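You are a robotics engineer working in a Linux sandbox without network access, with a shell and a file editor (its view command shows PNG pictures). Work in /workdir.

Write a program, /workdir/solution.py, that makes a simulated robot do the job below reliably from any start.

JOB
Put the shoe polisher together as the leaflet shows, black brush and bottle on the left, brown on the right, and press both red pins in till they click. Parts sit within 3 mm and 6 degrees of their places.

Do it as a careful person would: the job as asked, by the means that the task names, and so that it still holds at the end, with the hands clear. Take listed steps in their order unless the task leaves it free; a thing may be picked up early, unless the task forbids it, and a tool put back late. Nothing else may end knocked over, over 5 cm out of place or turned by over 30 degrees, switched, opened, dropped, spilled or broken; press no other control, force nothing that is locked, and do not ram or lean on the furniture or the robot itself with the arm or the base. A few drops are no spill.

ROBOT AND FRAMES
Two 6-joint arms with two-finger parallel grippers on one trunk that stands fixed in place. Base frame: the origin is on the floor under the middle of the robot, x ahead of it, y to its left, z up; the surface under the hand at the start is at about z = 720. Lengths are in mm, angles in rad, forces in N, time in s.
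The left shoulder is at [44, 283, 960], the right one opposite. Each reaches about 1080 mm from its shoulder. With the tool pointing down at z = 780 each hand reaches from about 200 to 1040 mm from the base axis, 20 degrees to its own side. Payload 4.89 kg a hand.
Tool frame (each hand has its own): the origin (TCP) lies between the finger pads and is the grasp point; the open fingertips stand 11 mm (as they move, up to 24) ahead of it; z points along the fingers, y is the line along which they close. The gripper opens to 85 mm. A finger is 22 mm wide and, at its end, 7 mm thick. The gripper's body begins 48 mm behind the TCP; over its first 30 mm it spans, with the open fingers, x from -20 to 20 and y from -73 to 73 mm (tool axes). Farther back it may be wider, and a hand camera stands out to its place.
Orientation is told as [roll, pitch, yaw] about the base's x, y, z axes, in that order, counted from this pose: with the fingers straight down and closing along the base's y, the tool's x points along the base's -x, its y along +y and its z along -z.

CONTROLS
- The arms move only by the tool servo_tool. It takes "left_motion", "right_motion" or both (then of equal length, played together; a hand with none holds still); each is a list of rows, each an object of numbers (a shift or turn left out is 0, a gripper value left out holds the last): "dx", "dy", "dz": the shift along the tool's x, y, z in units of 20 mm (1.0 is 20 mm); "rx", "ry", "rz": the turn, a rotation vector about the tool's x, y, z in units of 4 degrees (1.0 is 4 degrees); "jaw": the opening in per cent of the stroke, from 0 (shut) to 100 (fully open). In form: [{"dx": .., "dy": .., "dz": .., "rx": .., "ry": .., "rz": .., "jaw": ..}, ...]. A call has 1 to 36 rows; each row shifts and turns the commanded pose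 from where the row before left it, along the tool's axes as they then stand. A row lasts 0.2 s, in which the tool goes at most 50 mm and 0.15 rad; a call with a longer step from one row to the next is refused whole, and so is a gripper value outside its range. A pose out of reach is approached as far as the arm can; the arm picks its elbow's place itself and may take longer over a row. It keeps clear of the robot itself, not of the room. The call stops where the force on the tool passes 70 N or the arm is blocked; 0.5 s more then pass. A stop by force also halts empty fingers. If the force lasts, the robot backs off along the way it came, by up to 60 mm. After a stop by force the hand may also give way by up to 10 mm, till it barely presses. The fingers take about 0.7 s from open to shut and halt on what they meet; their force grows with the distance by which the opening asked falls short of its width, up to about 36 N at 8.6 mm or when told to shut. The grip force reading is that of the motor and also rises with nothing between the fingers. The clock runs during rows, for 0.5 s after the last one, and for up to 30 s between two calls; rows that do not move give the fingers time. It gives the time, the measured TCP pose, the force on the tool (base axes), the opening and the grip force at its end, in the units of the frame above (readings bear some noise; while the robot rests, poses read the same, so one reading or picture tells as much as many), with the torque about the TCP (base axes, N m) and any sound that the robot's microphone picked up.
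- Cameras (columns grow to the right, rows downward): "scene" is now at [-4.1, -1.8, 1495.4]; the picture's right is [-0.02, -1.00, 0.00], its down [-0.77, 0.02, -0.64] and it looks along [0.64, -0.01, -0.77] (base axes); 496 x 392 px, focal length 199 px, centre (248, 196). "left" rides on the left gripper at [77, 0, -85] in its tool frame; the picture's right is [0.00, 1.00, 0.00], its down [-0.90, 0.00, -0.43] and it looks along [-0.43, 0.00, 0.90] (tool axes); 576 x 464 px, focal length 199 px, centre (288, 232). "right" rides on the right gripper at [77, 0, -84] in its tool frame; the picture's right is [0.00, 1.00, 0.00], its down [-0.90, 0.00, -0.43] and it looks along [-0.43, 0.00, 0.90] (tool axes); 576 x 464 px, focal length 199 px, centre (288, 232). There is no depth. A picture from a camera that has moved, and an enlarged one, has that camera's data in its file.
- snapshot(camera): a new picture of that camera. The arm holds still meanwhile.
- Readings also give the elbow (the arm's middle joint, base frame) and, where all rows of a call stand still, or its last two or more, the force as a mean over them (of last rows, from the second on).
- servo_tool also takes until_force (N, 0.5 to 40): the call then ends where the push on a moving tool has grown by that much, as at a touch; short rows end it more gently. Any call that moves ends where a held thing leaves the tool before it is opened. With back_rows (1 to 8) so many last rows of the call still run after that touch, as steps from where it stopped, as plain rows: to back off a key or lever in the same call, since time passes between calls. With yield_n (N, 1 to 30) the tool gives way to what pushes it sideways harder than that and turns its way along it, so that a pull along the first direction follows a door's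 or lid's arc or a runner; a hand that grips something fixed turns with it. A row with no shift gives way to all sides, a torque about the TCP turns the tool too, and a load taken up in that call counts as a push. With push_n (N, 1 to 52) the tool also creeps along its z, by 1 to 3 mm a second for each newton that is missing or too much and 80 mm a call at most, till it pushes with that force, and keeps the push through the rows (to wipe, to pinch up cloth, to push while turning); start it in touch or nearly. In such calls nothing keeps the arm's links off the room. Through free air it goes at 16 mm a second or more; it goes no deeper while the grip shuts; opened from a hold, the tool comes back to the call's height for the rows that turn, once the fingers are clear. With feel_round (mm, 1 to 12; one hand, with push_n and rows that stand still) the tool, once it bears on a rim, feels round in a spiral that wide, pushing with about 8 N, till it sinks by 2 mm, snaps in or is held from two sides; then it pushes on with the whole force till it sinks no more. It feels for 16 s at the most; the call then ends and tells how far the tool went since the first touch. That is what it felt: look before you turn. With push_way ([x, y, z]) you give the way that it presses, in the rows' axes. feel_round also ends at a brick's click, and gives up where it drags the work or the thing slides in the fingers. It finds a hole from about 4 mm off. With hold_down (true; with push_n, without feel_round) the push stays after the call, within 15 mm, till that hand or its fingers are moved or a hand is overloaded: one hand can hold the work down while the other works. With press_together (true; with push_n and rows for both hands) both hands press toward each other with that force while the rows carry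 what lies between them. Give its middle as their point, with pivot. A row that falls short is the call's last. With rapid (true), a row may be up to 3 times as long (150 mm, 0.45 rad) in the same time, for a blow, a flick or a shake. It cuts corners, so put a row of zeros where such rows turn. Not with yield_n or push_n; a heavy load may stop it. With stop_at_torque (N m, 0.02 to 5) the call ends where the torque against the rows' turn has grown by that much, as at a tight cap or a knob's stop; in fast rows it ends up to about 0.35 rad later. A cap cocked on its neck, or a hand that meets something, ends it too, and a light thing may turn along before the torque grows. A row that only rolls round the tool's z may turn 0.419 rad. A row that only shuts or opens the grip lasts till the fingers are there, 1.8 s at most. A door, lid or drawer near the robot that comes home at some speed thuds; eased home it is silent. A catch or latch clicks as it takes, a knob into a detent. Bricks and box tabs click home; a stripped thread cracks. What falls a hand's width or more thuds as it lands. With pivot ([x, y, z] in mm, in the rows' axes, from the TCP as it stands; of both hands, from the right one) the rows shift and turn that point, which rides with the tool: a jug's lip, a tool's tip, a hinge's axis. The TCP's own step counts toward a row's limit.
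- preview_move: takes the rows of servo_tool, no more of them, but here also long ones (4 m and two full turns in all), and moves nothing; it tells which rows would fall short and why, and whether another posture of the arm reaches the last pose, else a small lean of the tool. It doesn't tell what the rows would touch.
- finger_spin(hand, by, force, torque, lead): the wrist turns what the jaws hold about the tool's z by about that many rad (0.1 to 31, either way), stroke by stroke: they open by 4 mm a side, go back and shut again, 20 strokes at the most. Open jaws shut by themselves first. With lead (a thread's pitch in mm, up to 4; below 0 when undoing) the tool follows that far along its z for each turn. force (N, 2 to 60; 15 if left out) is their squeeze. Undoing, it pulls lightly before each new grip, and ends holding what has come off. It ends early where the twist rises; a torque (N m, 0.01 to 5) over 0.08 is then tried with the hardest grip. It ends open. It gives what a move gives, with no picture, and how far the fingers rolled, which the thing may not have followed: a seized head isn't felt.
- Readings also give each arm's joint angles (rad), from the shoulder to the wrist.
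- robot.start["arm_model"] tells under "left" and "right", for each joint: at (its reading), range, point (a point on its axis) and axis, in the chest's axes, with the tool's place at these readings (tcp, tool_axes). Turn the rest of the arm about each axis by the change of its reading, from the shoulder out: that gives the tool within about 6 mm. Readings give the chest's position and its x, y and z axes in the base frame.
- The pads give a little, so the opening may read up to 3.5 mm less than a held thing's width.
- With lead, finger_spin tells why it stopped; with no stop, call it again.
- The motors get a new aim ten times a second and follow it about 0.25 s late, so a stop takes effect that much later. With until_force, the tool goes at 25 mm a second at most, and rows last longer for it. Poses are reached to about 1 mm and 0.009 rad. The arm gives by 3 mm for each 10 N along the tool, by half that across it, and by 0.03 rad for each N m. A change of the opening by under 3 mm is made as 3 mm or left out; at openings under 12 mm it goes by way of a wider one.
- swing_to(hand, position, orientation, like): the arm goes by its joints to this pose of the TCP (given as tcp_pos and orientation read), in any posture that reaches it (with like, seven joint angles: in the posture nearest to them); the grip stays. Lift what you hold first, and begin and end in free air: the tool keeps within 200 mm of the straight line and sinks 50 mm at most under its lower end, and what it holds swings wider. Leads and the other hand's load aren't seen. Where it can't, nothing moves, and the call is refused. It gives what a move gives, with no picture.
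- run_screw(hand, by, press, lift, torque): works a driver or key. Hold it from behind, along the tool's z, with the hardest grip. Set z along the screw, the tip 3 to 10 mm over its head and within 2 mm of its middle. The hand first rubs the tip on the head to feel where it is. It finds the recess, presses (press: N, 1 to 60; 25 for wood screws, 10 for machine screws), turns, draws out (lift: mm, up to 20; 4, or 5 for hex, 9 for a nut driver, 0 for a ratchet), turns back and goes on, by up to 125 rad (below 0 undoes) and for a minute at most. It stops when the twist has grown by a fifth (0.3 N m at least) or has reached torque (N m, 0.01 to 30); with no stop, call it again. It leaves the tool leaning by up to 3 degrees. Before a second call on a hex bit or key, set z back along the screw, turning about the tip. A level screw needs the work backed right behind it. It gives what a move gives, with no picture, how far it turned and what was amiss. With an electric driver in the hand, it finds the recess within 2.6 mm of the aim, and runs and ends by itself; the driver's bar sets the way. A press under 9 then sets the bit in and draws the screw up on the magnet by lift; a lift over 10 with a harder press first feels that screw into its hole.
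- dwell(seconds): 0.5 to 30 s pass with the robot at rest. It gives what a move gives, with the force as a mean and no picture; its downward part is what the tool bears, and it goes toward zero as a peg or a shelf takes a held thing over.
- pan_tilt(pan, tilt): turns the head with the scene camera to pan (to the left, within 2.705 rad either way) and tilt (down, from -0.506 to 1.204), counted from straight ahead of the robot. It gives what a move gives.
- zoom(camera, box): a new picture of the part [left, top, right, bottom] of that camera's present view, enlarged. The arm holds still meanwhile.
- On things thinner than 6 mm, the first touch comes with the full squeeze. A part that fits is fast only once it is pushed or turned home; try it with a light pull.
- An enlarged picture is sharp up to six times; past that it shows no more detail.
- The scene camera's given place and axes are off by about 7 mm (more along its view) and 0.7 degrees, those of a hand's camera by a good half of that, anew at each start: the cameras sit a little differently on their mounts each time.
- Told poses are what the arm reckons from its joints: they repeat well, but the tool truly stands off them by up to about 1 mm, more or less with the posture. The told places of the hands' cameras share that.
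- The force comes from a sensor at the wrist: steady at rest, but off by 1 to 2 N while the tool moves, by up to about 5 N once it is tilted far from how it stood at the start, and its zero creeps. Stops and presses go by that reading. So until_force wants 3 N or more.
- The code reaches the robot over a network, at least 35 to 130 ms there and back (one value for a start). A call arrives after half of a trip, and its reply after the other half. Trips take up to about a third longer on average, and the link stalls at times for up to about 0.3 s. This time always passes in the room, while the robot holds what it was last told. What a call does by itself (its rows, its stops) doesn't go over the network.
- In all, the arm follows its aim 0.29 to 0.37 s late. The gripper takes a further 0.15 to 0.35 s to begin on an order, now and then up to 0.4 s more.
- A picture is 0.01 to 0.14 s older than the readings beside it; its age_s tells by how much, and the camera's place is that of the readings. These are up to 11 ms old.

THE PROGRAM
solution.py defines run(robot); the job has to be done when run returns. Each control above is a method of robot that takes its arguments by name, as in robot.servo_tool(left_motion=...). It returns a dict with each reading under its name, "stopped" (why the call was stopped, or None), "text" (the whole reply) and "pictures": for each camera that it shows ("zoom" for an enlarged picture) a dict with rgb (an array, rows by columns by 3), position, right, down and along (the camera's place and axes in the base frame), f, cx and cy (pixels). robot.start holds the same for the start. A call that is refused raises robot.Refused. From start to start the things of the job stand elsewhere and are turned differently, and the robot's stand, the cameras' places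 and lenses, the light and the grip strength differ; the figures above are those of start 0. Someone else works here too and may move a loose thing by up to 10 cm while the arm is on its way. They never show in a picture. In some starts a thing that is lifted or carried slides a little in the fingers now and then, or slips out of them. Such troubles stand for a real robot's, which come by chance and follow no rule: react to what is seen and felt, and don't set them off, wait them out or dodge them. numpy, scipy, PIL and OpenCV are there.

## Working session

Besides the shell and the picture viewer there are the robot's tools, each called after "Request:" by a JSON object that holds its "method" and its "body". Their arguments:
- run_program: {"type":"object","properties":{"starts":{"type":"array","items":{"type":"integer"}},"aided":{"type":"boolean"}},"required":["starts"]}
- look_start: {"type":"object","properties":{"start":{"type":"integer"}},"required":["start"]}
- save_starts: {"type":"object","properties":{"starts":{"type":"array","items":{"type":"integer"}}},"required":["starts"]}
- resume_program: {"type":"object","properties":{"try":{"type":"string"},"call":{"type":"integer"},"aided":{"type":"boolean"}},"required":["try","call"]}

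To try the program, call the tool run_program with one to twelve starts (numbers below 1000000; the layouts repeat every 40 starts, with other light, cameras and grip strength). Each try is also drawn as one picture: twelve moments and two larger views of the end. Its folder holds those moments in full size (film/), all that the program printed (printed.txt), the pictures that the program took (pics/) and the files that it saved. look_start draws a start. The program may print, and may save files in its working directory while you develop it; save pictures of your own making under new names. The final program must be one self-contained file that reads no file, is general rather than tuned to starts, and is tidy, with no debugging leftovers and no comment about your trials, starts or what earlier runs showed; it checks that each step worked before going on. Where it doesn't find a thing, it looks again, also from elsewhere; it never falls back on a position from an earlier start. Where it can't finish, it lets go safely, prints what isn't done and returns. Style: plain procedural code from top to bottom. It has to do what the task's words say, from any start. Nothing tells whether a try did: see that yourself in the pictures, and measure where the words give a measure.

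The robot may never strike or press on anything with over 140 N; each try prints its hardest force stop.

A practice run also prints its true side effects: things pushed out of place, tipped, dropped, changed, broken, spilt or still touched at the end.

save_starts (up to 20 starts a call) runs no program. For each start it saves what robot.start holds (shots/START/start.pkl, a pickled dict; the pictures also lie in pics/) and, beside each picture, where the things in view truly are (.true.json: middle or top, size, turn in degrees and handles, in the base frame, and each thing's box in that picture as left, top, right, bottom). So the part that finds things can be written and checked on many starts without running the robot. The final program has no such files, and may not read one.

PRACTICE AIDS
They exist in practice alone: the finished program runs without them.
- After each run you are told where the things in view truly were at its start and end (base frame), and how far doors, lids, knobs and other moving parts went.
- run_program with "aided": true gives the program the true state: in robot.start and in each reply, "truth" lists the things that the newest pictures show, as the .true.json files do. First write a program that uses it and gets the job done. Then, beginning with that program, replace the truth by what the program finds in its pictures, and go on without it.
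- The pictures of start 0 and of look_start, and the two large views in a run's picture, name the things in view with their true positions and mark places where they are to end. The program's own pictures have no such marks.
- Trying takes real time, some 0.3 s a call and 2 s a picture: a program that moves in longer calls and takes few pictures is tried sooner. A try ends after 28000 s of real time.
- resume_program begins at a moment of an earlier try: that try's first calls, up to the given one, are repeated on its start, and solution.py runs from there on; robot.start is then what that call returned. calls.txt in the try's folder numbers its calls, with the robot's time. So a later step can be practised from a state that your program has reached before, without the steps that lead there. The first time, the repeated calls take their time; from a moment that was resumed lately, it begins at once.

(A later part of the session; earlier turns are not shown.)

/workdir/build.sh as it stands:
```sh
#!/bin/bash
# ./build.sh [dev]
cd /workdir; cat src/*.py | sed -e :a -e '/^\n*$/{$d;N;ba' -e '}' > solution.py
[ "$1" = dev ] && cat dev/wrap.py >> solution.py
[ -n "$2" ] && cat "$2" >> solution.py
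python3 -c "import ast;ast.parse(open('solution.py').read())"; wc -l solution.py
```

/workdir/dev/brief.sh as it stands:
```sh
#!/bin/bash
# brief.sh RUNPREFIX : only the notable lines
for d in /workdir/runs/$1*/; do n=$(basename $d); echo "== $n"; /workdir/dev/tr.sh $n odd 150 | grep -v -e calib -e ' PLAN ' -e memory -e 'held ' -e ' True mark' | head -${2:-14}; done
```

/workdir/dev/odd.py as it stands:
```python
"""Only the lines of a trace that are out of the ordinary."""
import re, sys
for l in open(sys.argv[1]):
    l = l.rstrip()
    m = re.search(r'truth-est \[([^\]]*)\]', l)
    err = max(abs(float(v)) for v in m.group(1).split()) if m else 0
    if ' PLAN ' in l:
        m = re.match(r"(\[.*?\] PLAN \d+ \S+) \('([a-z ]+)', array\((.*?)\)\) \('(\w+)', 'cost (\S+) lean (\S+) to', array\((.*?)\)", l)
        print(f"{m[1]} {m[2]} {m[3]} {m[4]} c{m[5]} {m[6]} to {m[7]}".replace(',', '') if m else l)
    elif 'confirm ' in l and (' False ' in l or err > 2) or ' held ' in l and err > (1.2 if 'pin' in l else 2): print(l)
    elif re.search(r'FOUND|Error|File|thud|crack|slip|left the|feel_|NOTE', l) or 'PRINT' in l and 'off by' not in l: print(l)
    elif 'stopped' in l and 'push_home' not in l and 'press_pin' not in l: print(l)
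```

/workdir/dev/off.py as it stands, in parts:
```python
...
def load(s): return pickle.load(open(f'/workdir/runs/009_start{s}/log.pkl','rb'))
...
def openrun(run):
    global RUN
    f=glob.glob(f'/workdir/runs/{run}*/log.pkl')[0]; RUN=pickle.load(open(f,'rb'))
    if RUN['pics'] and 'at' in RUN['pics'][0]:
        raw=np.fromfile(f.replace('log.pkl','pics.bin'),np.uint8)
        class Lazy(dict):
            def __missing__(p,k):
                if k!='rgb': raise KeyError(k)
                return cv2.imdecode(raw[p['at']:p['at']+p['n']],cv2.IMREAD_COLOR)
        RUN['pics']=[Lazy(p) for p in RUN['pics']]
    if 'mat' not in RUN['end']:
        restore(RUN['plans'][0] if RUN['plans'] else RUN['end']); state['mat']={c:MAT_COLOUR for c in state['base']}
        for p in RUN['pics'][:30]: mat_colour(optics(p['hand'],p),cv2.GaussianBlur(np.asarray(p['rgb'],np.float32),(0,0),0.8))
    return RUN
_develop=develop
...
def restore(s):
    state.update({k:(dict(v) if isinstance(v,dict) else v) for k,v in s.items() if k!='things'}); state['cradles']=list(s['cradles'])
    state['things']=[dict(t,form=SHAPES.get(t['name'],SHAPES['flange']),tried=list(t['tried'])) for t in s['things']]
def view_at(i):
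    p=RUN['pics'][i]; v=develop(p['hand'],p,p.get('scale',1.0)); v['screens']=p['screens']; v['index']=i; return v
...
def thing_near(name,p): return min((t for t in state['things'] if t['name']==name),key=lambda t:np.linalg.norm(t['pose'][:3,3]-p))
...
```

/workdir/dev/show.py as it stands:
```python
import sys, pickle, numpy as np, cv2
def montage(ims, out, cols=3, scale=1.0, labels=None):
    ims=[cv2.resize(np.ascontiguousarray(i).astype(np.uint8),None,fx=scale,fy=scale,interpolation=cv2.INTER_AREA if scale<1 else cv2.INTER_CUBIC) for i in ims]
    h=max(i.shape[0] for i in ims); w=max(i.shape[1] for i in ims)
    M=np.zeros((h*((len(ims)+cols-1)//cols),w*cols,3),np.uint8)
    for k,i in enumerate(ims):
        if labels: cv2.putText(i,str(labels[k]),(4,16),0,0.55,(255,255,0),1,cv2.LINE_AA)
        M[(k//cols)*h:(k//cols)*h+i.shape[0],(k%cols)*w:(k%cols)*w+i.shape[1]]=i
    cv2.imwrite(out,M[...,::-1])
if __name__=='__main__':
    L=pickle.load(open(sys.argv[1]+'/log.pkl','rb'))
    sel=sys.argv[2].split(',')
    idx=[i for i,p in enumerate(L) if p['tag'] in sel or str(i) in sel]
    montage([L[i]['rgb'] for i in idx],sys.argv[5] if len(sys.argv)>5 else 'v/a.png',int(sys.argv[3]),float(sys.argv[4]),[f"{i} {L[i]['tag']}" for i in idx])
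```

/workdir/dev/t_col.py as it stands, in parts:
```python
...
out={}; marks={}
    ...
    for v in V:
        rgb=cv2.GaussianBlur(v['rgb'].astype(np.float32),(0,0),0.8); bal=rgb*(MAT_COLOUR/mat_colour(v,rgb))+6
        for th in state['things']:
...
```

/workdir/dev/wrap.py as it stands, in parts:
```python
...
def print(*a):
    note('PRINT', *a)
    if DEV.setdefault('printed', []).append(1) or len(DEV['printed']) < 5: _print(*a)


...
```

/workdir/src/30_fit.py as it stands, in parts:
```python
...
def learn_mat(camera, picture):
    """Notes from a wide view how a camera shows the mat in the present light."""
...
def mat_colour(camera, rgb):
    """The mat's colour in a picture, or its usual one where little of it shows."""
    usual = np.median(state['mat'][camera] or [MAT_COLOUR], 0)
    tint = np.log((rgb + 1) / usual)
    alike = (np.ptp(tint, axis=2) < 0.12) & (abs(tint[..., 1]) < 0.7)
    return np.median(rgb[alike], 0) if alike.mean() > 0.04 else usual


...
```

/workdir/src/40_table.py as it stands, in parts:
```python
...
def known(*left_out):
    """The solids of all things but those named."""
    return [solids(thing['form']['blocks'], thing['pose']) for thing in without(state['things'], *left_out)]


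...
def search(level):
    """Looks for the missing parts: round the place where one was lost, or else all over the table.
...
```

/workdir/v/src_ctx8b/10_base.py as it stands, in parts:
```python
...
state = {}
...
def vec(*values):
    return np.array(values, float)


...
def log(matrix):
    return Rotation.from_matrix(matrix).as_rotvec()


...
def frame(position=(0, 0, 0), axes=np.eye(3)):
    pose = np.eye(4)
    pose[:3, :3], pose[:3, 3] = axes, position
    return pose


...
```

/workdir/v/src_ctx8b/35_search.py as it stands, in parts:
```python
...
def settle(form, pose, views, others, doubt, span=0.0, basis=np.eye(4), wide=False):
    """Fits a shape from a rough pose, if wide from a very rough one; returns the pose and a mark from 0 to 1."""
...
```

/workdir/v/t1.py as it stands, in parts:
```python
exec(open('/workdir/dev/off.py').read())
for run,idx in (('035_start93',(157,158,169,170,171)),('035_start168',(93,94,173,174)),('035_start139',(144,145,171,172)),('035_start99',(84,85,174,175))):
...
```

```bash
cd /workdir && export OMP_NUM_THREADS=1 && python3 - <<'E'
s=open('dev/off.py').read()
a=s.index("    if 'mat' not in RUN['end']:"); b=s.index("    return RUN")
s=s[:a]+"""    restore(RUN['plans'][0] if RUN['plans'] else RUN['end']); state['mat']={c:[] for c in state['base']}
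    for p in RUN['pics'][:30]:
        if p['hand']=='scene' or p['f']<300: learn_mat(p['hand'],p)
"""+s[b:]
s=s.replace("for k,v in s.items() if k!='things'}","for k,v in s.items() if k not in('things','mat')}")
open('dev/off.py','w').write(s)
s=open('dev/t_col.py').read().replace("mat_colour(v,rgb)","mat_colour(v['camera'],rgb)"); open('dev/t_col.py','w').write(s)
E
cat > dev/t_cf.py <<'E'
"""t_cf.py RUN... : replays the marks of all confirm calls."""
exec(open('/workdir/dev/off.py').read())
import re
cv2.setNumThreads(1)
for run in sys.argv[1:]:
    openrun(run); out=[]
    for l in RUN['trace']:
        m=re.search(r'confirm ([a-z ]+) \[([\d, ]+)\] (\w+) mark ([\d.]+) \[([^\]]+)\]',l)
        if not m: continue
        idx=[int(x) for x in m[2].split(',')]; p=vec(*m[5].split())
        restore(RUN['pics'][idx[-1]]['state']); V=[view_at(i) for i in idx]
        th=thing_near(m[1],p); pose,mk=settle(th['form'],frame(p,th['pose'][:3,:3]),V,known(th),(3,3,3,5,5,5))
        out.append((mk,float(m[4]),m[1],idx,m[3]))
    out.sort(key=lambda o:o[0])
    print(run,{k:np.median(v,0).round().tolist() for k,v in state['mat'].items()},'median',np.median([o[0] for o in out]).round(2))
    for o in out[:5]: print('    new %.2f old %.2f'%o[:2],*o[2:])
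E
python3 - <<'E'
import pickle
R=pickle.load(open('/workdir/runs/035_start93/log.pkl','rb')); print(R.keys())
E
(timeout 550 python3 dev/t_cf.py 035_start93 035_start168 035_start139 > v/o1.txt 2>&1 &  timeout 550 python3 dev/t_cf.py 035_start97 035_start98 035_start99 > v/o2.txt 2>&1; wait); cat v/o1.txt v/o2.txt
```

```text
dict_keys(['pics', 'plans', 'end'])
Traceback (most recent call last):
  File "/workdir/dev/t_cf.py", line 7, in <module>
    for l in RUN['trace']:
             ~~~^^^^^^^^^
KeyError: 'trace'
Traceback (most recent call last):
  File "/workdir/dev/t_cf.py", line 7, in <module>
    for l in RUN['trace']:
             ~~~^^^^^^^^^
KeyError: 'trace'
```

```bash
cd /workdir && export OMP_NUM_THREADS=1 && ls runs/035_start93; cat dev/tr.sh; sed -n 120,200p dev/wrap.py
```

```text
calls.txt
film
film.png
log.pkl
pics
pics.bin
printed.txt
solution.py
trace.txt
#!/bin/bash
# tr.sh RUN [width] | tr.sh RUN all FROM TO [width] | tr.sh RUN odd [width]
f=$(ls -d /workdir/runs/$1*/ | head -1)trace.txt
short() { sed 's/  */ /g; s/array//g; s/\[ /[/g; s/truth-est/T-E/; s/<transfer//; s/<fit_part//; s/stopped in row/row/; s/ (left hand)//; s/ (right hand)//; s/: F.s line.*//; s/-0\. /0 /g; s/ 0\. / 0 /g'; }
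if [ "$2" = all ]; then awk -v a=$3 -v b=$4 '{n=substr($0,2,4)+0; if(n>=a&&n<=b) print}' $f | short | cut -c1-${5:-230}
elif [ "$2" = odd ]; then python3 /workdir/dev/odd.py $f | short | cut -c1-${3:-170}
else grep -E 'PLAN|PRINT|confirm |held |FOUND|stopped|Error|File|sound|slip|left the' $f | short | cut -c1-${2:-190}; fi
        out = f(*a)
        if _name in ('forget', 'push_ring', 'shove') or _name in ('secure', 'press_pin') and not out: note('NOTE', _name, out, [x['name'] for x in a if isinstance(x, dict) and 'form' in x], caller())
        return out


@wrap('next_move')
def _(f, *a, **k):
    thing, job = f(*a, **k)
    if not job: note('NOTE no plan', len(PLANS) - 1, a[1][0]['name'])
    return thing, job


@wrap('carry_out')
def _(f, thing, job):
    t = DEV['t']
    note('PLAN', len(PLANS) - 1, f'{_time.process_time() - t:.1f}s', thing and (thing['name'], thing['pose'][:3, 3]),
         job and (job['hand'], f"cost {job['cost']:.1f} lean {lean_of(job['pick']):.0f}/{lean_of(job['put']):.0f} to", job['to'][:3, 3], 'grip', inv(job['grip']['pose'])[:3, 3], job['opening'], job['release'], 'askew' * (job['grip']['entry'] is not job['grip']['pose'])))
    return f(thing, job)


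PLANS = []


@wrap('calibrate')
def _(f, hand, *a):
    out = f(hand, *a); note('NOTE calib', hand, out, state['base'][hand][:3, 3], state['mount'][hand][:3, 3]); return out


@wrap('add_missing')
def _(f, *a, **k):
    t = _time.process_time(); had = list(state['things']); out = f(*a, **k)
    note('FOUND', f'{_time.process_time() - t:.1f}s', 'missing', {n: c - sum(t['name'] == n for t in state['things']) for n, c in KIT.items() if c != sum(t['name'] == n for t in state['things'])})
    DEV['truth'] = LOG[-1]['truth']
    for thing in state['things']:
        if not any(thing is h for h in had): note('     ', thing['name'], thing['pose'][:3, 3], (thing['pose'][:3, 2] * 100).round(), truth_near(thing))
    return out


_print = print
def print(*a):
    note('PRINT', *a)
    if DEV.setdefault('printed', []).append(1) or len(DEV['printed']) < 5: _print(*a)


@wrap('run')
def _(f, robot):
    try:
        globals().get('MAIN', f)(Spy(robot))
    except BaseException:
        TRACE.append(traceback.format_exc()); _print(traceback.format_exc()[-1500:])
    import resource; note('NOTE memory', resource.getrusage(0).ru_maxrss // 1024, 'MB cpu', round(_time.process_time()))
    open('trace.txt', 'w').write('\n'.join(TRACE) + '\n')
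    pickle.dump({'pics': LOG, 'plans': PLANS, 'end': snapshot_state()}, open('log.pkl', 'wb'))
```

```bash
cd /workdir && export OMP_NUM_THREADS=1 && sed -i "s|for l in RUN\['trace'\]:|for l in open(f'/workdir/runs/{run}/trace.txt'):|" dev/t_cf.py && sed -i "s/p=vec(\*m\[5\].split())/p=vec(*map(float,m[5].split()))/" dev/t_cf.py
(timeout 550 python3 dev/t_cf.py 035_start93 035_start168 035_start139 > v/o1.txt 2>&1 &  timeout 550 python3 dev/t_cf.py 035_start97 035_start98 035_start99 > v/o2.txt 2>&1; wait); cat v/o1.txt v/o2.txt
```

```text
035_start93 {'left': [109.0, 132.0, 156.0], 'right': [113.0, 136.0, 148.0], 'scene': [112.0, 125.0, 133.0]} median 0.8
    new 0.43 old 0.43 black brush [54, 55] True
    new 0.58 old 0.57 flange [108, 109] True
    new 0.62 old 0.64 flange [36, 37] True
    new 0.64 old 0.66 flange [45, 46] True
    new 0.69 old 0.16 black bottle [157, 158] False
035_start168 {'left': [99.0, 111.0, 122.0], 'right': [101.0, 120.0, 137.0], 'scene': [101.0, 114.0, 132.0]} median 0.81
    new 0.44 old 0.80 guard [217, 218] True
    new 0.51 old 0.50 black brush [54, 55] True
    new 0.61 old 0.58 flange [140, 141] True
    new 0.62 old 0.63 black brush [50, 51] True
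    new 0.62 old 0.61 flange [45, 46] True
035_start139 {'left': [75.0, 105.0, 134.0], 'right': [83.0, 108.0, 134.0], 'scene': [85.0, 106.0, 125.0]} median 0.79
    new 0.51 old 0.50 black brush [54, 55] True
    new 0.52 old 0.53 flange [108, 109] True
    new 0.59 old 0.56 flange [117, 118] True
    new 0.64 old 0.65 flange [36, 37] True
    new 0.66 old 0.67 flange [45, 46] True
035_start97 {'left': [98.0, 113.0, 119.0], 'right': [98.0, 111.0, 120.0], 'scene': [102.0, 113.0, 118.0]} median 0.8
    new 0.49 old 0.51 black brush [54, 55] True
    new 0.53 old 0.54 flange [36, 37] True
    new 0.60 old 0.61 flange [45, 46] True
    new 0.64 old 0.69 black brush [50, 51] True
    new 0.65 old 0.61 flange [124, 125] True
035_start98 {'left': [83.0, 98.0, 115.0], 'right': [91.0, 112.0, 135.0], 'scene': [94.0, 114.0, 137.0]} median 0.82
    new 0.49 old 0.47 black brush [54, 55] True
    new 0.56 old 0.58 flange [149, 150] True
    new 0.63 old 0.61 flange [124, 125] True
    new 0.64 old 0.65 flange [45, 46] True
    new 0.64 old 0.65 black brush [50, 51] True
035_start99 {'left': [94.0, 115.0, 138.0], 'right': [98.0, 119.0, 143.0], 'scene': [102.0, 120.0, 140.0]} median 0.8
    new 0.29 old 0.26 guard [327, 328] False
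    new 0.29 old 0.27 guard [327, 328, 329] False
    new 0.51 old 0.47 black brush [52, 53] True
    new 0.58 old 0.63 flange [147, 148] True
    new 0.62 old 0.63 black brush [48, 49] True
```

```bash
cd /workdir && ./build.sh dev && rm -rf v/src_ctx9a && cp -r src v/src_ctx9a && df -h /workdir | tail -1 && du -sh runs
```

```text
2317 solution.py
/dev/vda        252G   17G   66G  20% /
15G	runs
```

Request:
{"method": "run_program", "body": {"starts": [93,97,98,99,139,168,165,180], "aided": true}}

```text
start 93: the program ran to its end; ended at 1148 s after 576 calls; force stops 0; side effects: none; picture: runs/036_start93/film.png
truly, at the start (base frame, mm): metal flange middle [585.0, 170.0, 747.0], turned 0.0 degrees; black brush wheel middle [695.0, 215.0, 772.0], turned 0.0 degrees; yellow spacer middle [585.0, 270.0, 742.0], turned 180.0 degrees; felt buff middle [695.0, 282.0, 771.0], turned 1.0 degrees; metal flange middle [585.0, 220.0, 747.0], turned 0.0 degrees; green splash guard middle [741.0, 73.0, 732.0], turned -83.0 degrees; black cream bottle middle [431.0, 115.0, 766.0], turned -147.0 degrees; metal flange middle [585.0, -410.0, 747.0], turned 0.0 degrees; brown brush wheel middle [695.0, -455.0, 772.0], turned 0.0 degrees; yellow spacer middle [585.0, -510.0, 742.0], turned 180.0 degrees; felt buff middle [695.0, -522.0, 771.0], turned 1.0 degrees; metal flange middle [585.0, -460.0, 747.0], turned 0.0 degrees; green splash guard middle [719.0, -363.0, 789.0], turned -90.0 degrees; brown cream bottle middle [459.0, -274.0, 766.0], turned 4.0 degrees; red locking pin middle [469.0, 203.0, 736.0], turned 56.0 degrees; red locking pin middle [462.0, -466.0, 736.0], turned 38.0 degrees
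truly, at the end (base frame, mm): metal flange middle [600.0, -42.0, 795.0], turned 0.0 degrees; black brush wheel middle [600.0, -23.0, 795.0], turned 0.0 degrees; yellow spacer middle [600.0, 0.0, 795.0], turned 0.0 degrees; felt buff middle [600.0, 19.0, 795.0], turned 0.0 degrees; metal flange middle [600.0, 34.0, 795.0], turned 0.0 degrees; green splash guard middle [636.0, -4.0, 803.0], turned -90.0 degrees; black cream bottle middle [600.0, -90.0, 844.0], turned -152.0 degrees; metal flange middle [600.0, -198.0, 795.0], turned 0.0 degrees; brown brush wheel middle [600.0, -217.0, 795.0], turned 0.0 degrees; yellow spacer middle [600.0, -240.0, 795.0], turned 0.0 degrees; felt buff middle [600.0, -259.0, 795.0], turned 180.0 degrees; metal flange middle [600.0, -274.0, 795.0], turned -180.0 degrees; green splash guard middle [636.0, -236.0, 803.0], turned -90.0 degrees; brown cream bottle middle [601.0, -149.0, 844.0], turned 2.0 degrees; red locking pin middle [600.0, 46.0, 799.0], turned 88.0 degrees; red locking pin middle [600.0, -287.0, 799.0], turned -101.0 degrees

start 97: the program ran to its end; ended at 1118 s after 522 calls; force stops 0; side effects: none; picture: runs/036_start97/film.png
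truly, at the start (base frame, mm): metal flange middle [635.0, 270.0, 747.0], turned 0.0 degrees; black brush wheel middle [745.0, 315.0, 772.0], turned 0.0 degrees; yellow spacer middle [635.0, 370.0, 742.0], turned 180.0 degrees; felt buff middle [745.0, 382.0, 771.0], turned 0.0 degrees; metal flange middle [635.0, 320.0, 747.0], turned 0.0 degrees; green splash guard middle [779.0, 164.0, 738.0], turned -114.0 degrees; black cream bottle middle [470.0, 321.0, 766.0], turned -86.0 degrees; metal flange middle [635.0, -310.0, 747.0], turned 0.0 degrees; brown brush wheel middle [745.0, -355.0, 772.0], turned 0.0 degrees; yellow spacer middle [635.0, -410.0, 742.0], turned 180.0 degrees; felt buff middle [745.0, -422.0, 771.0], turned 0.0 degrees; metal flange middle [635.0, -360.0, 747.0], turned 0.0 degrees; green splash guard middle [769.0, -263.0, 789.0], turned -90.0 degrees; brown cream bottle middle [528.0, -167.0, 766.0], turned 97.0 degrees; red locking pin middle [585.0, 393.0, 736.0], turned -61.0 degrees; red locking pin middle [511.0, -332.0, 736.0], turned -24.0 degrees
truly, at the end (base frame, mm): metal flange middle [650.0, 58.0, 795.0], turned 0.0 degrees; black brush wheel middle [650.0, 77.0, 795.0], turned 0.0 degrees; yellow spacer middle [650.0, 100.0, 795.0], turned 0.0 degrees; felt buff middle [650.0, 119.0, 795.0], turned 0.0 degrees; metal flange middle [650.0, 134.0, 795.0], turned 180.0 degrees; green splash guard middle [686.0, 95.0, 803.0], turned -90.0 degrees; black cream bottle middle [651.0, 8.0, 844.0], turned -86.0 degrees; metal flange middle [650.0, -98.0, 795.0], turned 180.0 degrees; brown brush wheel middle [650.0, -117.0, 795.0], turned 180.0 degrees; yellow spacer middle [650.0, -140.0, 795.0], turned 180.0 degrees;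 felt buff middle [650.0, -159.0, 795.0], turned 180.0 degrees; metal flange middle [650.0, -174.0, 795.0], turned 180.0 degrees; green splash guard middle [686.0, -136.0, 803.0], turned -90.0 degrees; brown cream bottle middle [651.0, -49.0, 844.0], turned 90.0 degrees; red locking pin middle [650.0, 146.0, 799.0], turned 134.0 degrees; red locking pin middle [650.0, -187.0, 799.0], turned -107.0 degrees

start 98: the program ran to its end; ended at 1390 s after 659 calls; force stops 0; side effects: none; picture: runs/036_start98/film.png
truly, at the start (base frame, mm): metal flange middle [635.0, 170.0, 747.0], turned 0.0 degrees; black brush wheel middle [745.0, 215.0, 772.0], turned 0.0 degrees; yellow spacer middle [635.0, 270.0, 742.0], turned 180.0 degrees; felt buff middle [745.0, 282.0, 771.0], turned 2.0 degrees; metal flange middle [635.0, 220.0, 747.0], turned 0.0 degrees; green splash guard middle [789.0, -88.0, 739.0], turned -127.0 degrees; black cream bottle middle [480.0, 63.0, 766.0], turned 156.0 degrees; metal flange middle [635.0, -410.0, 747.0], turned 0.0 degrees; brown brush wheel middle [745.0, -455.0, 772.0], turned 0.0 degrees; yellow spacer middle [635.0, -510.0, 742.0], turned 180.0 degrees; felt buff middle [745.0, -522.0, 771.0], turned 2.0 degrees; metal flange middle [635.0, -460.0, 747.0], turned 0.0 degrees; green splash guard middle [763.0, -359.0, 739.0], turned -175.0 degrees; brown cream bottle middle [527.0, -413.0, 766.0], turned 1.0 degrees; red locking pin middle [547.0, 252.0, 736.0], turned 98.0 degrees; red locking pin middle [587.0, -471.0, 736.0], turned 83.0 degrees
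truly, at the end (base frame, mm): metal flange middle [650.0, -42.0, 795.0], turned 180.0 degrees; black brush wheel middle [650.0, -23.0, 795.0], turned 180.0 degrees; yellow spacer middle [650.0, 0.0, 795.0], turned 180.0 degrees; felt buff middle [650.0, 19.0, 795.0], turned 180.0 degrees; metal flange middle [650.0, 34.0, 795.0], turned 180.0 degrees; green splash guard middle [686.0, -5.0, 803.0], turned -90.0 degrees; black cream bottle middle [650.0, -92.0, 844.0], turned 161.0 degrees; metal flange middle [650.0, -198.0, 795.0], turned 0.0 degrees; brown brush wheel middle [650.0, -217.0, 795.0], turned 180.0 degrees; yellow spacer middle [650.0, -240.0, 795.0], turned 180.0 degrees; felt buff middle [650.0, -259.0, 795.0], turned 180.0 degrees; metal flange middle [650.0, -274.0, 795.0], turned 180.0 degrees; green splash guard middle [686.0, -236.0, 803.0], turned -90.0 degrees; brown cream bottle middle [650.0, -149.0, 844.0], turned 5.0 degrees; red locking pin middle [650.0, 46.0, 799.0], turned -167.0 degrees; red locking pin middle [650.0, -287.0, 799.0], turned -84.0 degrees

start 99: the program ran to its end; ended at 1194 s after 562 calls; force stops 0; side effects: none; picture: runs/036_start99/film.png
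truly, at the start (base frame, mm): metal flange middle [785.0, 270.0, 747.0], turned 0.0 degrees; black brush wheel middle [895.0, 315.0, 772.0], turned 0.0 degrees; yellow spacer middle [785.0, 370.0, 742.0], turned 180.0 degrees; felt buff middle [895.0, 382.0, 771.0], turned 2.0 degrees; metal flange middle [785.0, 320.0, 747.0], turned 0.0 degrees; green splash guard middle [987.0, 66.0, 731.0], turned 107.0 degrees; black cream bottle middle [671.0, 186.0, 766.0], turned -163.0 degrees; metal flange middle [785.0, -310.0, 747.0], turned 0.0 degrees; brown brush wheel middle [895.0, -355.0, 772.0], turned 0.0 degrees; yellow spacer middle [785.0, -410.0, 742.0], turned 180.0 degrees; felt buff middle [895.0, -422.0, 771.0], turned 2.0 degrees; metal flange middle [785.0, -360.0, 747.0], turned 0.0 degrees; green splash guard middle [919.0, -263.0, 789.0], turned -90.0 degrees; brown cream bottle middle [663.0, -288.0, 766.0], turned -97.0 degrees; red locking pin middle [643.0, 250.0, 736.0], turned 90.0 degrees; red locking pin middle [669.0, -427.0, 736.0], turned -33.0 degrees
truly, at the end (base frame, mm): metal flange middle [800.0, 58.0, 795.0], turned 0.0 degrees; black brush wheel middle [800.0, 77.0, 795.0], turned 180.0 degrees; yellow spacer middle [800.0, 100.0, 795.0], turned 180.0 degrees; felt buff middle [800.0, 119.0, 795.0], turned 180.0 degrees; metal flange middle [800.0, 134.0, 795.0], turned 180.0 degrees; green splash guard middle [836.0, 96.0, 803.0], turned -90.0 degrees; black cream bottle middle [800.0, 8.0, 844.0], turned -168.0 degrees; metal flange middle [800.0, -98.0, 795.0], turned 180.0 degrees; brown brush wheel middle [800.0, -117.0, 795.0], turned 180.0 degrees; yellow spacer middle [800.0, -140.0, 795.0], turned 0.0 degrees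; felt buff middle [800.0, -159.0, 795.0], turned 0.0 degrees; metal flange middle [800.0, -174.0, 795.0], turned 0.0 degrees; green splash guard middle [836.0, -136.0, 803.0], turned -90.0 degrees; brown cream bottle middle [801.0, -49.0, 844.0], turned -93.0 degrees; red locking pin middle [800.0, 146.0, 799.0], turned 105.0 degrees; red locking pin middle [800.0, -187.0, 799.0], turned -106.0 degrees

start 139: the program ran to its end; ended at 1201 s after 568 calls; force stops 0; side effects: none; picture: runs/036_start139/film.png
truly, at the start (base frame, mm): metal flange middle [785.0, 270.0, 747.0], turned 0.0 degrees; black brush wheel middle [895.0, 315.0, 772.0], turned 0.0 degrees; yellow spacer middle [785.0, 370.0, 742.0], turned 180.0 degrees; felt buff middle [895.0, 382.0, 771.0], turned 2.0 degrees; metal flange middle [785.0, 320.0, 747.0], turned 0.0 degrees; green splash guard middle [987.0, 66.0, 731.0], turned 107.0 degrees; black cream bottle middle [671.0, 186.0, 766.0], turned -163.0 degrees; metal flange middle [785.0, -310.0, 747.0], turned 0.0 degrees; brown brush wheel middle [895.0, -355.0, 772.0], turned 0.0 degrees; yellow spacer middle [785.0, -410.0, 742.0], turned 180.0 degrees; felt buff middle [895.0, -422.0, 771.0], turned 2.0 degrees; metal flange middle [785.0, -360.0, 747.0], turned 0.0 degrees; green splash guard middle [919.0, -263.0, 789.0], turned -90.0 degrees; brown cream bottle middle [663.0, -288.0, 766.0], turned -97.0 degrees; red locking pin middle [643.0, 250.0, 736.0], turned 90.0 degrees; red locking pin middle [669.0, -427.0, 736.0], turned -33.0 degrees
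truly, at the end (base frame, mm): metal flange middle [800.0, 58.0, 795.0], turned 180.0 degrees; black brush wheel middle [800.0, 77.0, 795.0], turned 180.0 degrees; yellow spacer middle [800.0, 100.0, 795.0], turned 0.0 degrees; felt buff middle [800.0, 119.0, 795.0], turned 0.0 degrees; metal flange middle [800.0, 134.0, 795.0], turned 180.0 degrees; green splash guard middle [836.0, 96.0, 803.0], turned -90.0 degrees; black cream bottle middle [801.0, 9.0, 844.0], turned -168.0 degrees; metal flange middle [800.0, -98.0, 795.0], turned 180.0 degrees; brown brush wheel middle [800.0, -117.0, 795.0], turned 180.0 degrees; yellow spacer middle [800.0, -140.0, 795.0], turned 0.0 degrees; felt buff middle [800.0, -159.0, 795.0], turned 0.0 degrees; metal flange middle [800.0, -175.0, 795.0], turned 180.0 degrees; green splash guard middle [836.0, -137.0, 803.0], turned -90.0 degrees; brown cream bottle middle [800.0, -49.0, 844.0], turned -94.0 degrees; red locking pin middle [800.0, 146.0, 799.0], turned 76.0 degrees; red locking pin middle [800.0, -187.0, 799.0], turned -106.0 degrees

start 168: the program ran to its end; ended at 1240 s after 602 calls; force stops 0; side effects: none; picture: runs/036_start168/film.png
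truly, at the start (base frame, mm): metal flange middle [685.0, 170.0, 747.0], turned 0.0 degrees; black brush wheel middle [795.0, 215.0, 772.0], turned 0.0 degrees; yellow spacer middle [686.0, 271.0, 742.0], turned 180.0 degrees; felt buff middle [795.0, 282.0, 771.0], turned -1.0 degrees; metal flange middle [685.0, 220.0, 747.0], turned 0.0 degrees; green splash guard middle [599.0, 257.0, 736.0], turned 117.0 degrees; black cream bottle middle [520.0, 13.0, 766.0], turned 133.0 degrees; metal flange middle [685.0, -410.0, 747.0], turned 0.0 degrees; brown brush wheel middle [795.0, -455.0, 772.0], turned 0.0 degrees; yellow spacer middle [685.0, -510.0, 742.0], turned 180.0 degrees; felt buff middle [795.0, -522.0, 771.0], turned -1.0 degrees; metal flange middle [685.0, -460.0, 747.0], turned 0.0 degrees; green splash guard middle [827.0, -371.0, 731.0], turned 85.0 degrees; brown cream bottle middle [559.0, -410.0, 766.0], turned 84.0 degrees; red locking pin middle [550.0, 172.0, 736.0], turned -135.0 degrees; red locking pin middle [599.0, -556.0, 736.0], turned 98.0 degrees
truly, at the end (base frame, mm): metal flange middle [700.0, -42.0, 795.0], turned 180.0 degrees; black brush wheel middle [700.0, -23.0, 795.0], turned 180.0 degrees; yellow spacer middle [700.0, 0.0, 795.0], turned 0.0 degrees; felt buff middle [700.0, 19.0, 795.0], turned 0.0 degrees; metal flange middle [700.0, 34.0, 795.0], turned -180.0 degrees; green splash guard middle [736.0, -4.0, 803.0], turned -90.0 degrees; black cream bottle middle [701.0, -91.0, 844.0], turned 141.0 degrees; metal flange middle [700.0, -198.0, 795.0], turned 0.0 degrees; brown brush wheel middle [700.0, -217.0, 795.0], turned 0.0 degrees; yellow spacer middle [700.0, -240.0, 795.0], turned 0.0 degrees; felt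 buff middle [700.0, -259.0, 795.0], turned 0.0 degrees; metal flange middle [700.0, -274.0, 795.0], turned 0.0 degrees; green splash guard middle [736.0, -236.0, 803.0], turned -90.0 degrees; brown cream bottle middle [701.0, -149.0, 844.0], turned 90.0 degrees; red locking pin middle [700.0, 46.0, 799.0], turned 105.0 degrees; red locking pin middle [700.0, -287.0, 799.0], turned -43.0 degrees

start 165: the program ran to its end; ended at 1130 s after 551 calls; force stops 0; side effects: none; picture: runs/036_start165/film.png
truly, at the start (base frame, mm): metal flange middle [735.0, 370.0, 747.0], turned 0.0 degrees; black brush wheel middle [845.0, 415.0, 772.0], turned 0.0 degrees; yellow spacer middle [735.0, 470.0, 742.0], turned 180.0 degrees; felt buff middle [845.0, 482.0, 771.0], turned 1.0 degrees; metal flange middle [735.0, 420.0, 747.0], turned 0.0 degrees; green splash guard middle [860.0, 210.0, 752.0], turned -117.0 degrees; black cream bottle middle [630.0, 287.0, 766.0], turned 13.0 degrees; metal flange middle [735.0, -210.0, 747.0], turned 0.0 degrees; brown brush wheel middle [845.0, -255.0, 772.0], turned 0.0 degrees; yellow spacer middle [735.0, -310.0, 742.0], turned 180.0 degrees; felt buff middle [845.0, -322.0, 771.0], turned 1.0 degrees; metal flange middle [735.0, -260.0, 747.0], turned 0.0 degrees; green splash guard middle [869.0, -163.0, 789.0], turned -90.0 degrees; brown cream bottle middle [725.0, -171.0, 766.0], turned 101.0 degrees; red locking pin middle [588.0, 425.0, 736.0], turned 34.0 degrees; red locking pin middle [616.0, -225.0, 736.0], turned 13.0 degrees
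truly, at the end (base frame, mm): metal flange middle [750.0, 158.0, 795.0], turned 0.0 degrees; black brush wheel middle [750.0, 177.0, 795.0], turned 180.0 degrees; yellow spacer middle [750.0, 200.0, 795.0], turned 180.0 degrees; felt buff middle [750.0, 219.0, 795.0], turned 180.0 degrees; metal flange middle [750.0, 234.0, 795.0], turned 180.0 degrees; green splash guard middle [786.0, 195.0, 803.0], turned -90.0 degrees; black cream bottle middle [751.0, 108.0, 844.0], turned 19.0 degrees; metal flange middle [750.0, 2.0, 795.0], turned 180.0 degrees; brown brush wheel middle [750.0, -17.0, 795.0], turned 180.0 degrees; yellow spacer middle [750.0, -40.0, 795.0], turned 0.0 degrees; felt buff middle [750.0, -59.0, 795.0], turned 0.0 degrees; metal flange middle [750.0, -74.0, 795.0], turned 180.0 degrees; green splash guard middle [786.0, -37.0, 803.0], turned -90.0 degrees; brown cream bottle middle [751.0, 51.0, 844.0], turned 106.0 degrees; red locking pin middle [750.0, 246.0, 799.0], turned 75.0 degrees; red locking pin middle [750.0, -87.0, 799.0], turned -135.0 degrees

start 180: the program ran to its end; ended at 1183 s after 570 calls; force stops 0; side effects: none; picture: runs/036_start180/film.png
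truly, at the start (base frame, mm): metal flange middle [685.0, 170.0, 747.0], turned 0.0 degrees; black brush wheel middle [795.0, 215.0, 772.0], turned 0.0 degrees; yellow spacer middle [685.0, 270.0, 742.0], turned 180.0 degrees; felt buff middle [795.0, 282.0, 771.0], turned 2.0 degrees; metal flange middle [685.0, 220.0, 747.0], turned 0.0 degrees; green splash guard middle [844.0, -2.0, 732.0], turned -91.0 degrees; black cream bottle middle [574.0, 130.0, 766.0], turned -38.0 degrees; metal flange middle [685.0, -410.0, 747.0], turned 0.0 degrees; brown brush wheel middle [795.0, -455.0, 772.0], turned 0.0 degrees; yellow spacer middle [685.0, -510.0, 742.0], turned 180.0 degrees; felt buff middle [795.0, -522.0, 771.0], turned 3.0 degrees; metal flange middle [685.0, -460.0, 747.0], turned 0.0 degrees; green splash guard middle [819.0, -363.0, 789.0], turned -90.0 degrees; brown cream bottle middle [636.0, -431.0, 766.0], turned 179.0 degrees; red locking pin middle [528.0, 186.0, 736.0], turned 142.0 degrees; red locking pin middle [628.0, -506.0, 736.0], turned -166.0 degrees
truly, at the end (base frame, mm): metal flange middle [700.0, -42.0, 795.0], turned 180.0 degrees; black brush wheel middle [700.0, -23.0, 795.0], turned 180.0 degrees; yellow spacer middle [700.0, 0.0, 795.0], turned 180.0 degrees; felt buff middle [700.0, 19.0, 795.0], turned 180.0 degrees; metal flange middle [700.0, 34.0, 795.0], turned -180.0 degrees; green splash guard middle [736.0, -4.0, 803.0], turned -90.0 degrees; black cream bottle middle [700.0, -91.0, 844.0], turned -40.0 degrees; metal flange middle [700.0, -198.0, 795.0], turned 180.0 degrees; brown brush wheel middle [700.0, -217.0, 795.0], turned 180.0 degrees; yellow spacer middle [700.0, -240.0, 795.0], turned 180.0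 degrees; felt buff middle [700.0, -259.0, 795.0], turned 180.0 degrees; metal flange middle [700.0, -274.0, 795.0], turned 180.0 degrees; green splash guard middle [736.0, -236.0, 803.0], turned -90.0 degrees; brown cream bottle middle [701.0, -149.0, 844.0], turned 178.0 degrees; red locking pin middle [700.0, 47.0, 799.0], turned 105.0 degrees; red locking pin middle [700.0, -286.0, 799.0], turned -134.0 degrees
```

```bash
cd /workdir && dev/brief.sh 036 12
```

```text
== 036_start139
[57 103.0] FOUND 53.0s missing {'stand': 1}
== 036_start165
[58 100.4] FOUND 56.6s missing {'stand': 1}
== 036_start168
[59 102.0] FOUND 60.0s missing {'stand': 1}
[410 848.5] r bring_home<carry_out 2 rows push_=6 feel_=2.5 p [10.7 -185.9 93.9] miss [0.4 -0.4 -8.1] F [1.8, -1.5, 0.3] gap 13.5 the right tool went 
[572 1180.2] r bring_home<carry_out 2 rows push_=10.0 feel_=4 p [34.4 -113.8 144.5] miss [4.6 1.5 -20.8] F [-0.2, 0.2, 1.3] gap 36.0 the right tool we
== 036_start180
[57 98.0] FOUND 59.8s missing {'stand': 1}
[427 903.2] l bring_home<carry_out 2 rows push_=6 feel_=2.5 p [-10. 186.1 94.4] miss [-0.2 0.1 -8.4] F [0.7, -0.2, 2.0] gap 13.6 the left tool went si
== 036_start93
[59 99.8] FOUND 45.9s missing {'stand': 1}
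[344 702.6] l bring_home<carry_out 2 rows push_=6 feel_=2.5 p [0.2 189.9 89.3] miss [0.2 -0.1 -7.9] F [-3.4, 1.0, 1.0] gap 14.0 the left tool went sin
== 036_start97
[58 103.8] FOUND 53.3s missing {'stand': 1}
== 036_start98
[59 105.4] FOUND 55.6s missing {'stand': 1}
[342 730.6] NOTE look again pin [-111.8 371.1 6.7] 0.00 transfer<carry_out<assemble
[346 737.7] confirm pin [124, 125] False mark 0.02 [-111.8 371.1 6.7] moved [0. 0 0.] axis [-99. -13. 0.] (T-E [27.9 -12.5 0.4] tilt 90)
[348 742.8] confirm pin [124, 125, 126] False mark 0.01 [-111.8 371.1 6.7] moved [0. 0 0.] axis [-99. -13. 0.] (T-E [27.9 -12.5 0.4] tilt 90)
[348 742.8] NOTE forget None ['pin'] look_again<carry_out
[352 747.4] NOTE search 0
[363 770.9] FOUND 0.7s missing {}
[467 999.9] l bring_home<carry_out 2 rows push_=6 feel_=2.5 p [-8.5 184.8 95.2] miss [0 0.3 -7.9] F [1.5, -1.7, 1.2] gap 13.6 the left tool went since
== 036_start99
[56 100.5] FOUND 65.6s missing {'stand': 1}
[316 679.8] confirm flange [113, 114] False mark 0.00 [0.4 153.9 65.7] moved [0. 0 0.] axis [1. 100. 1.] (T-E [-0.4 0.1 0.3] tilt 90)
```

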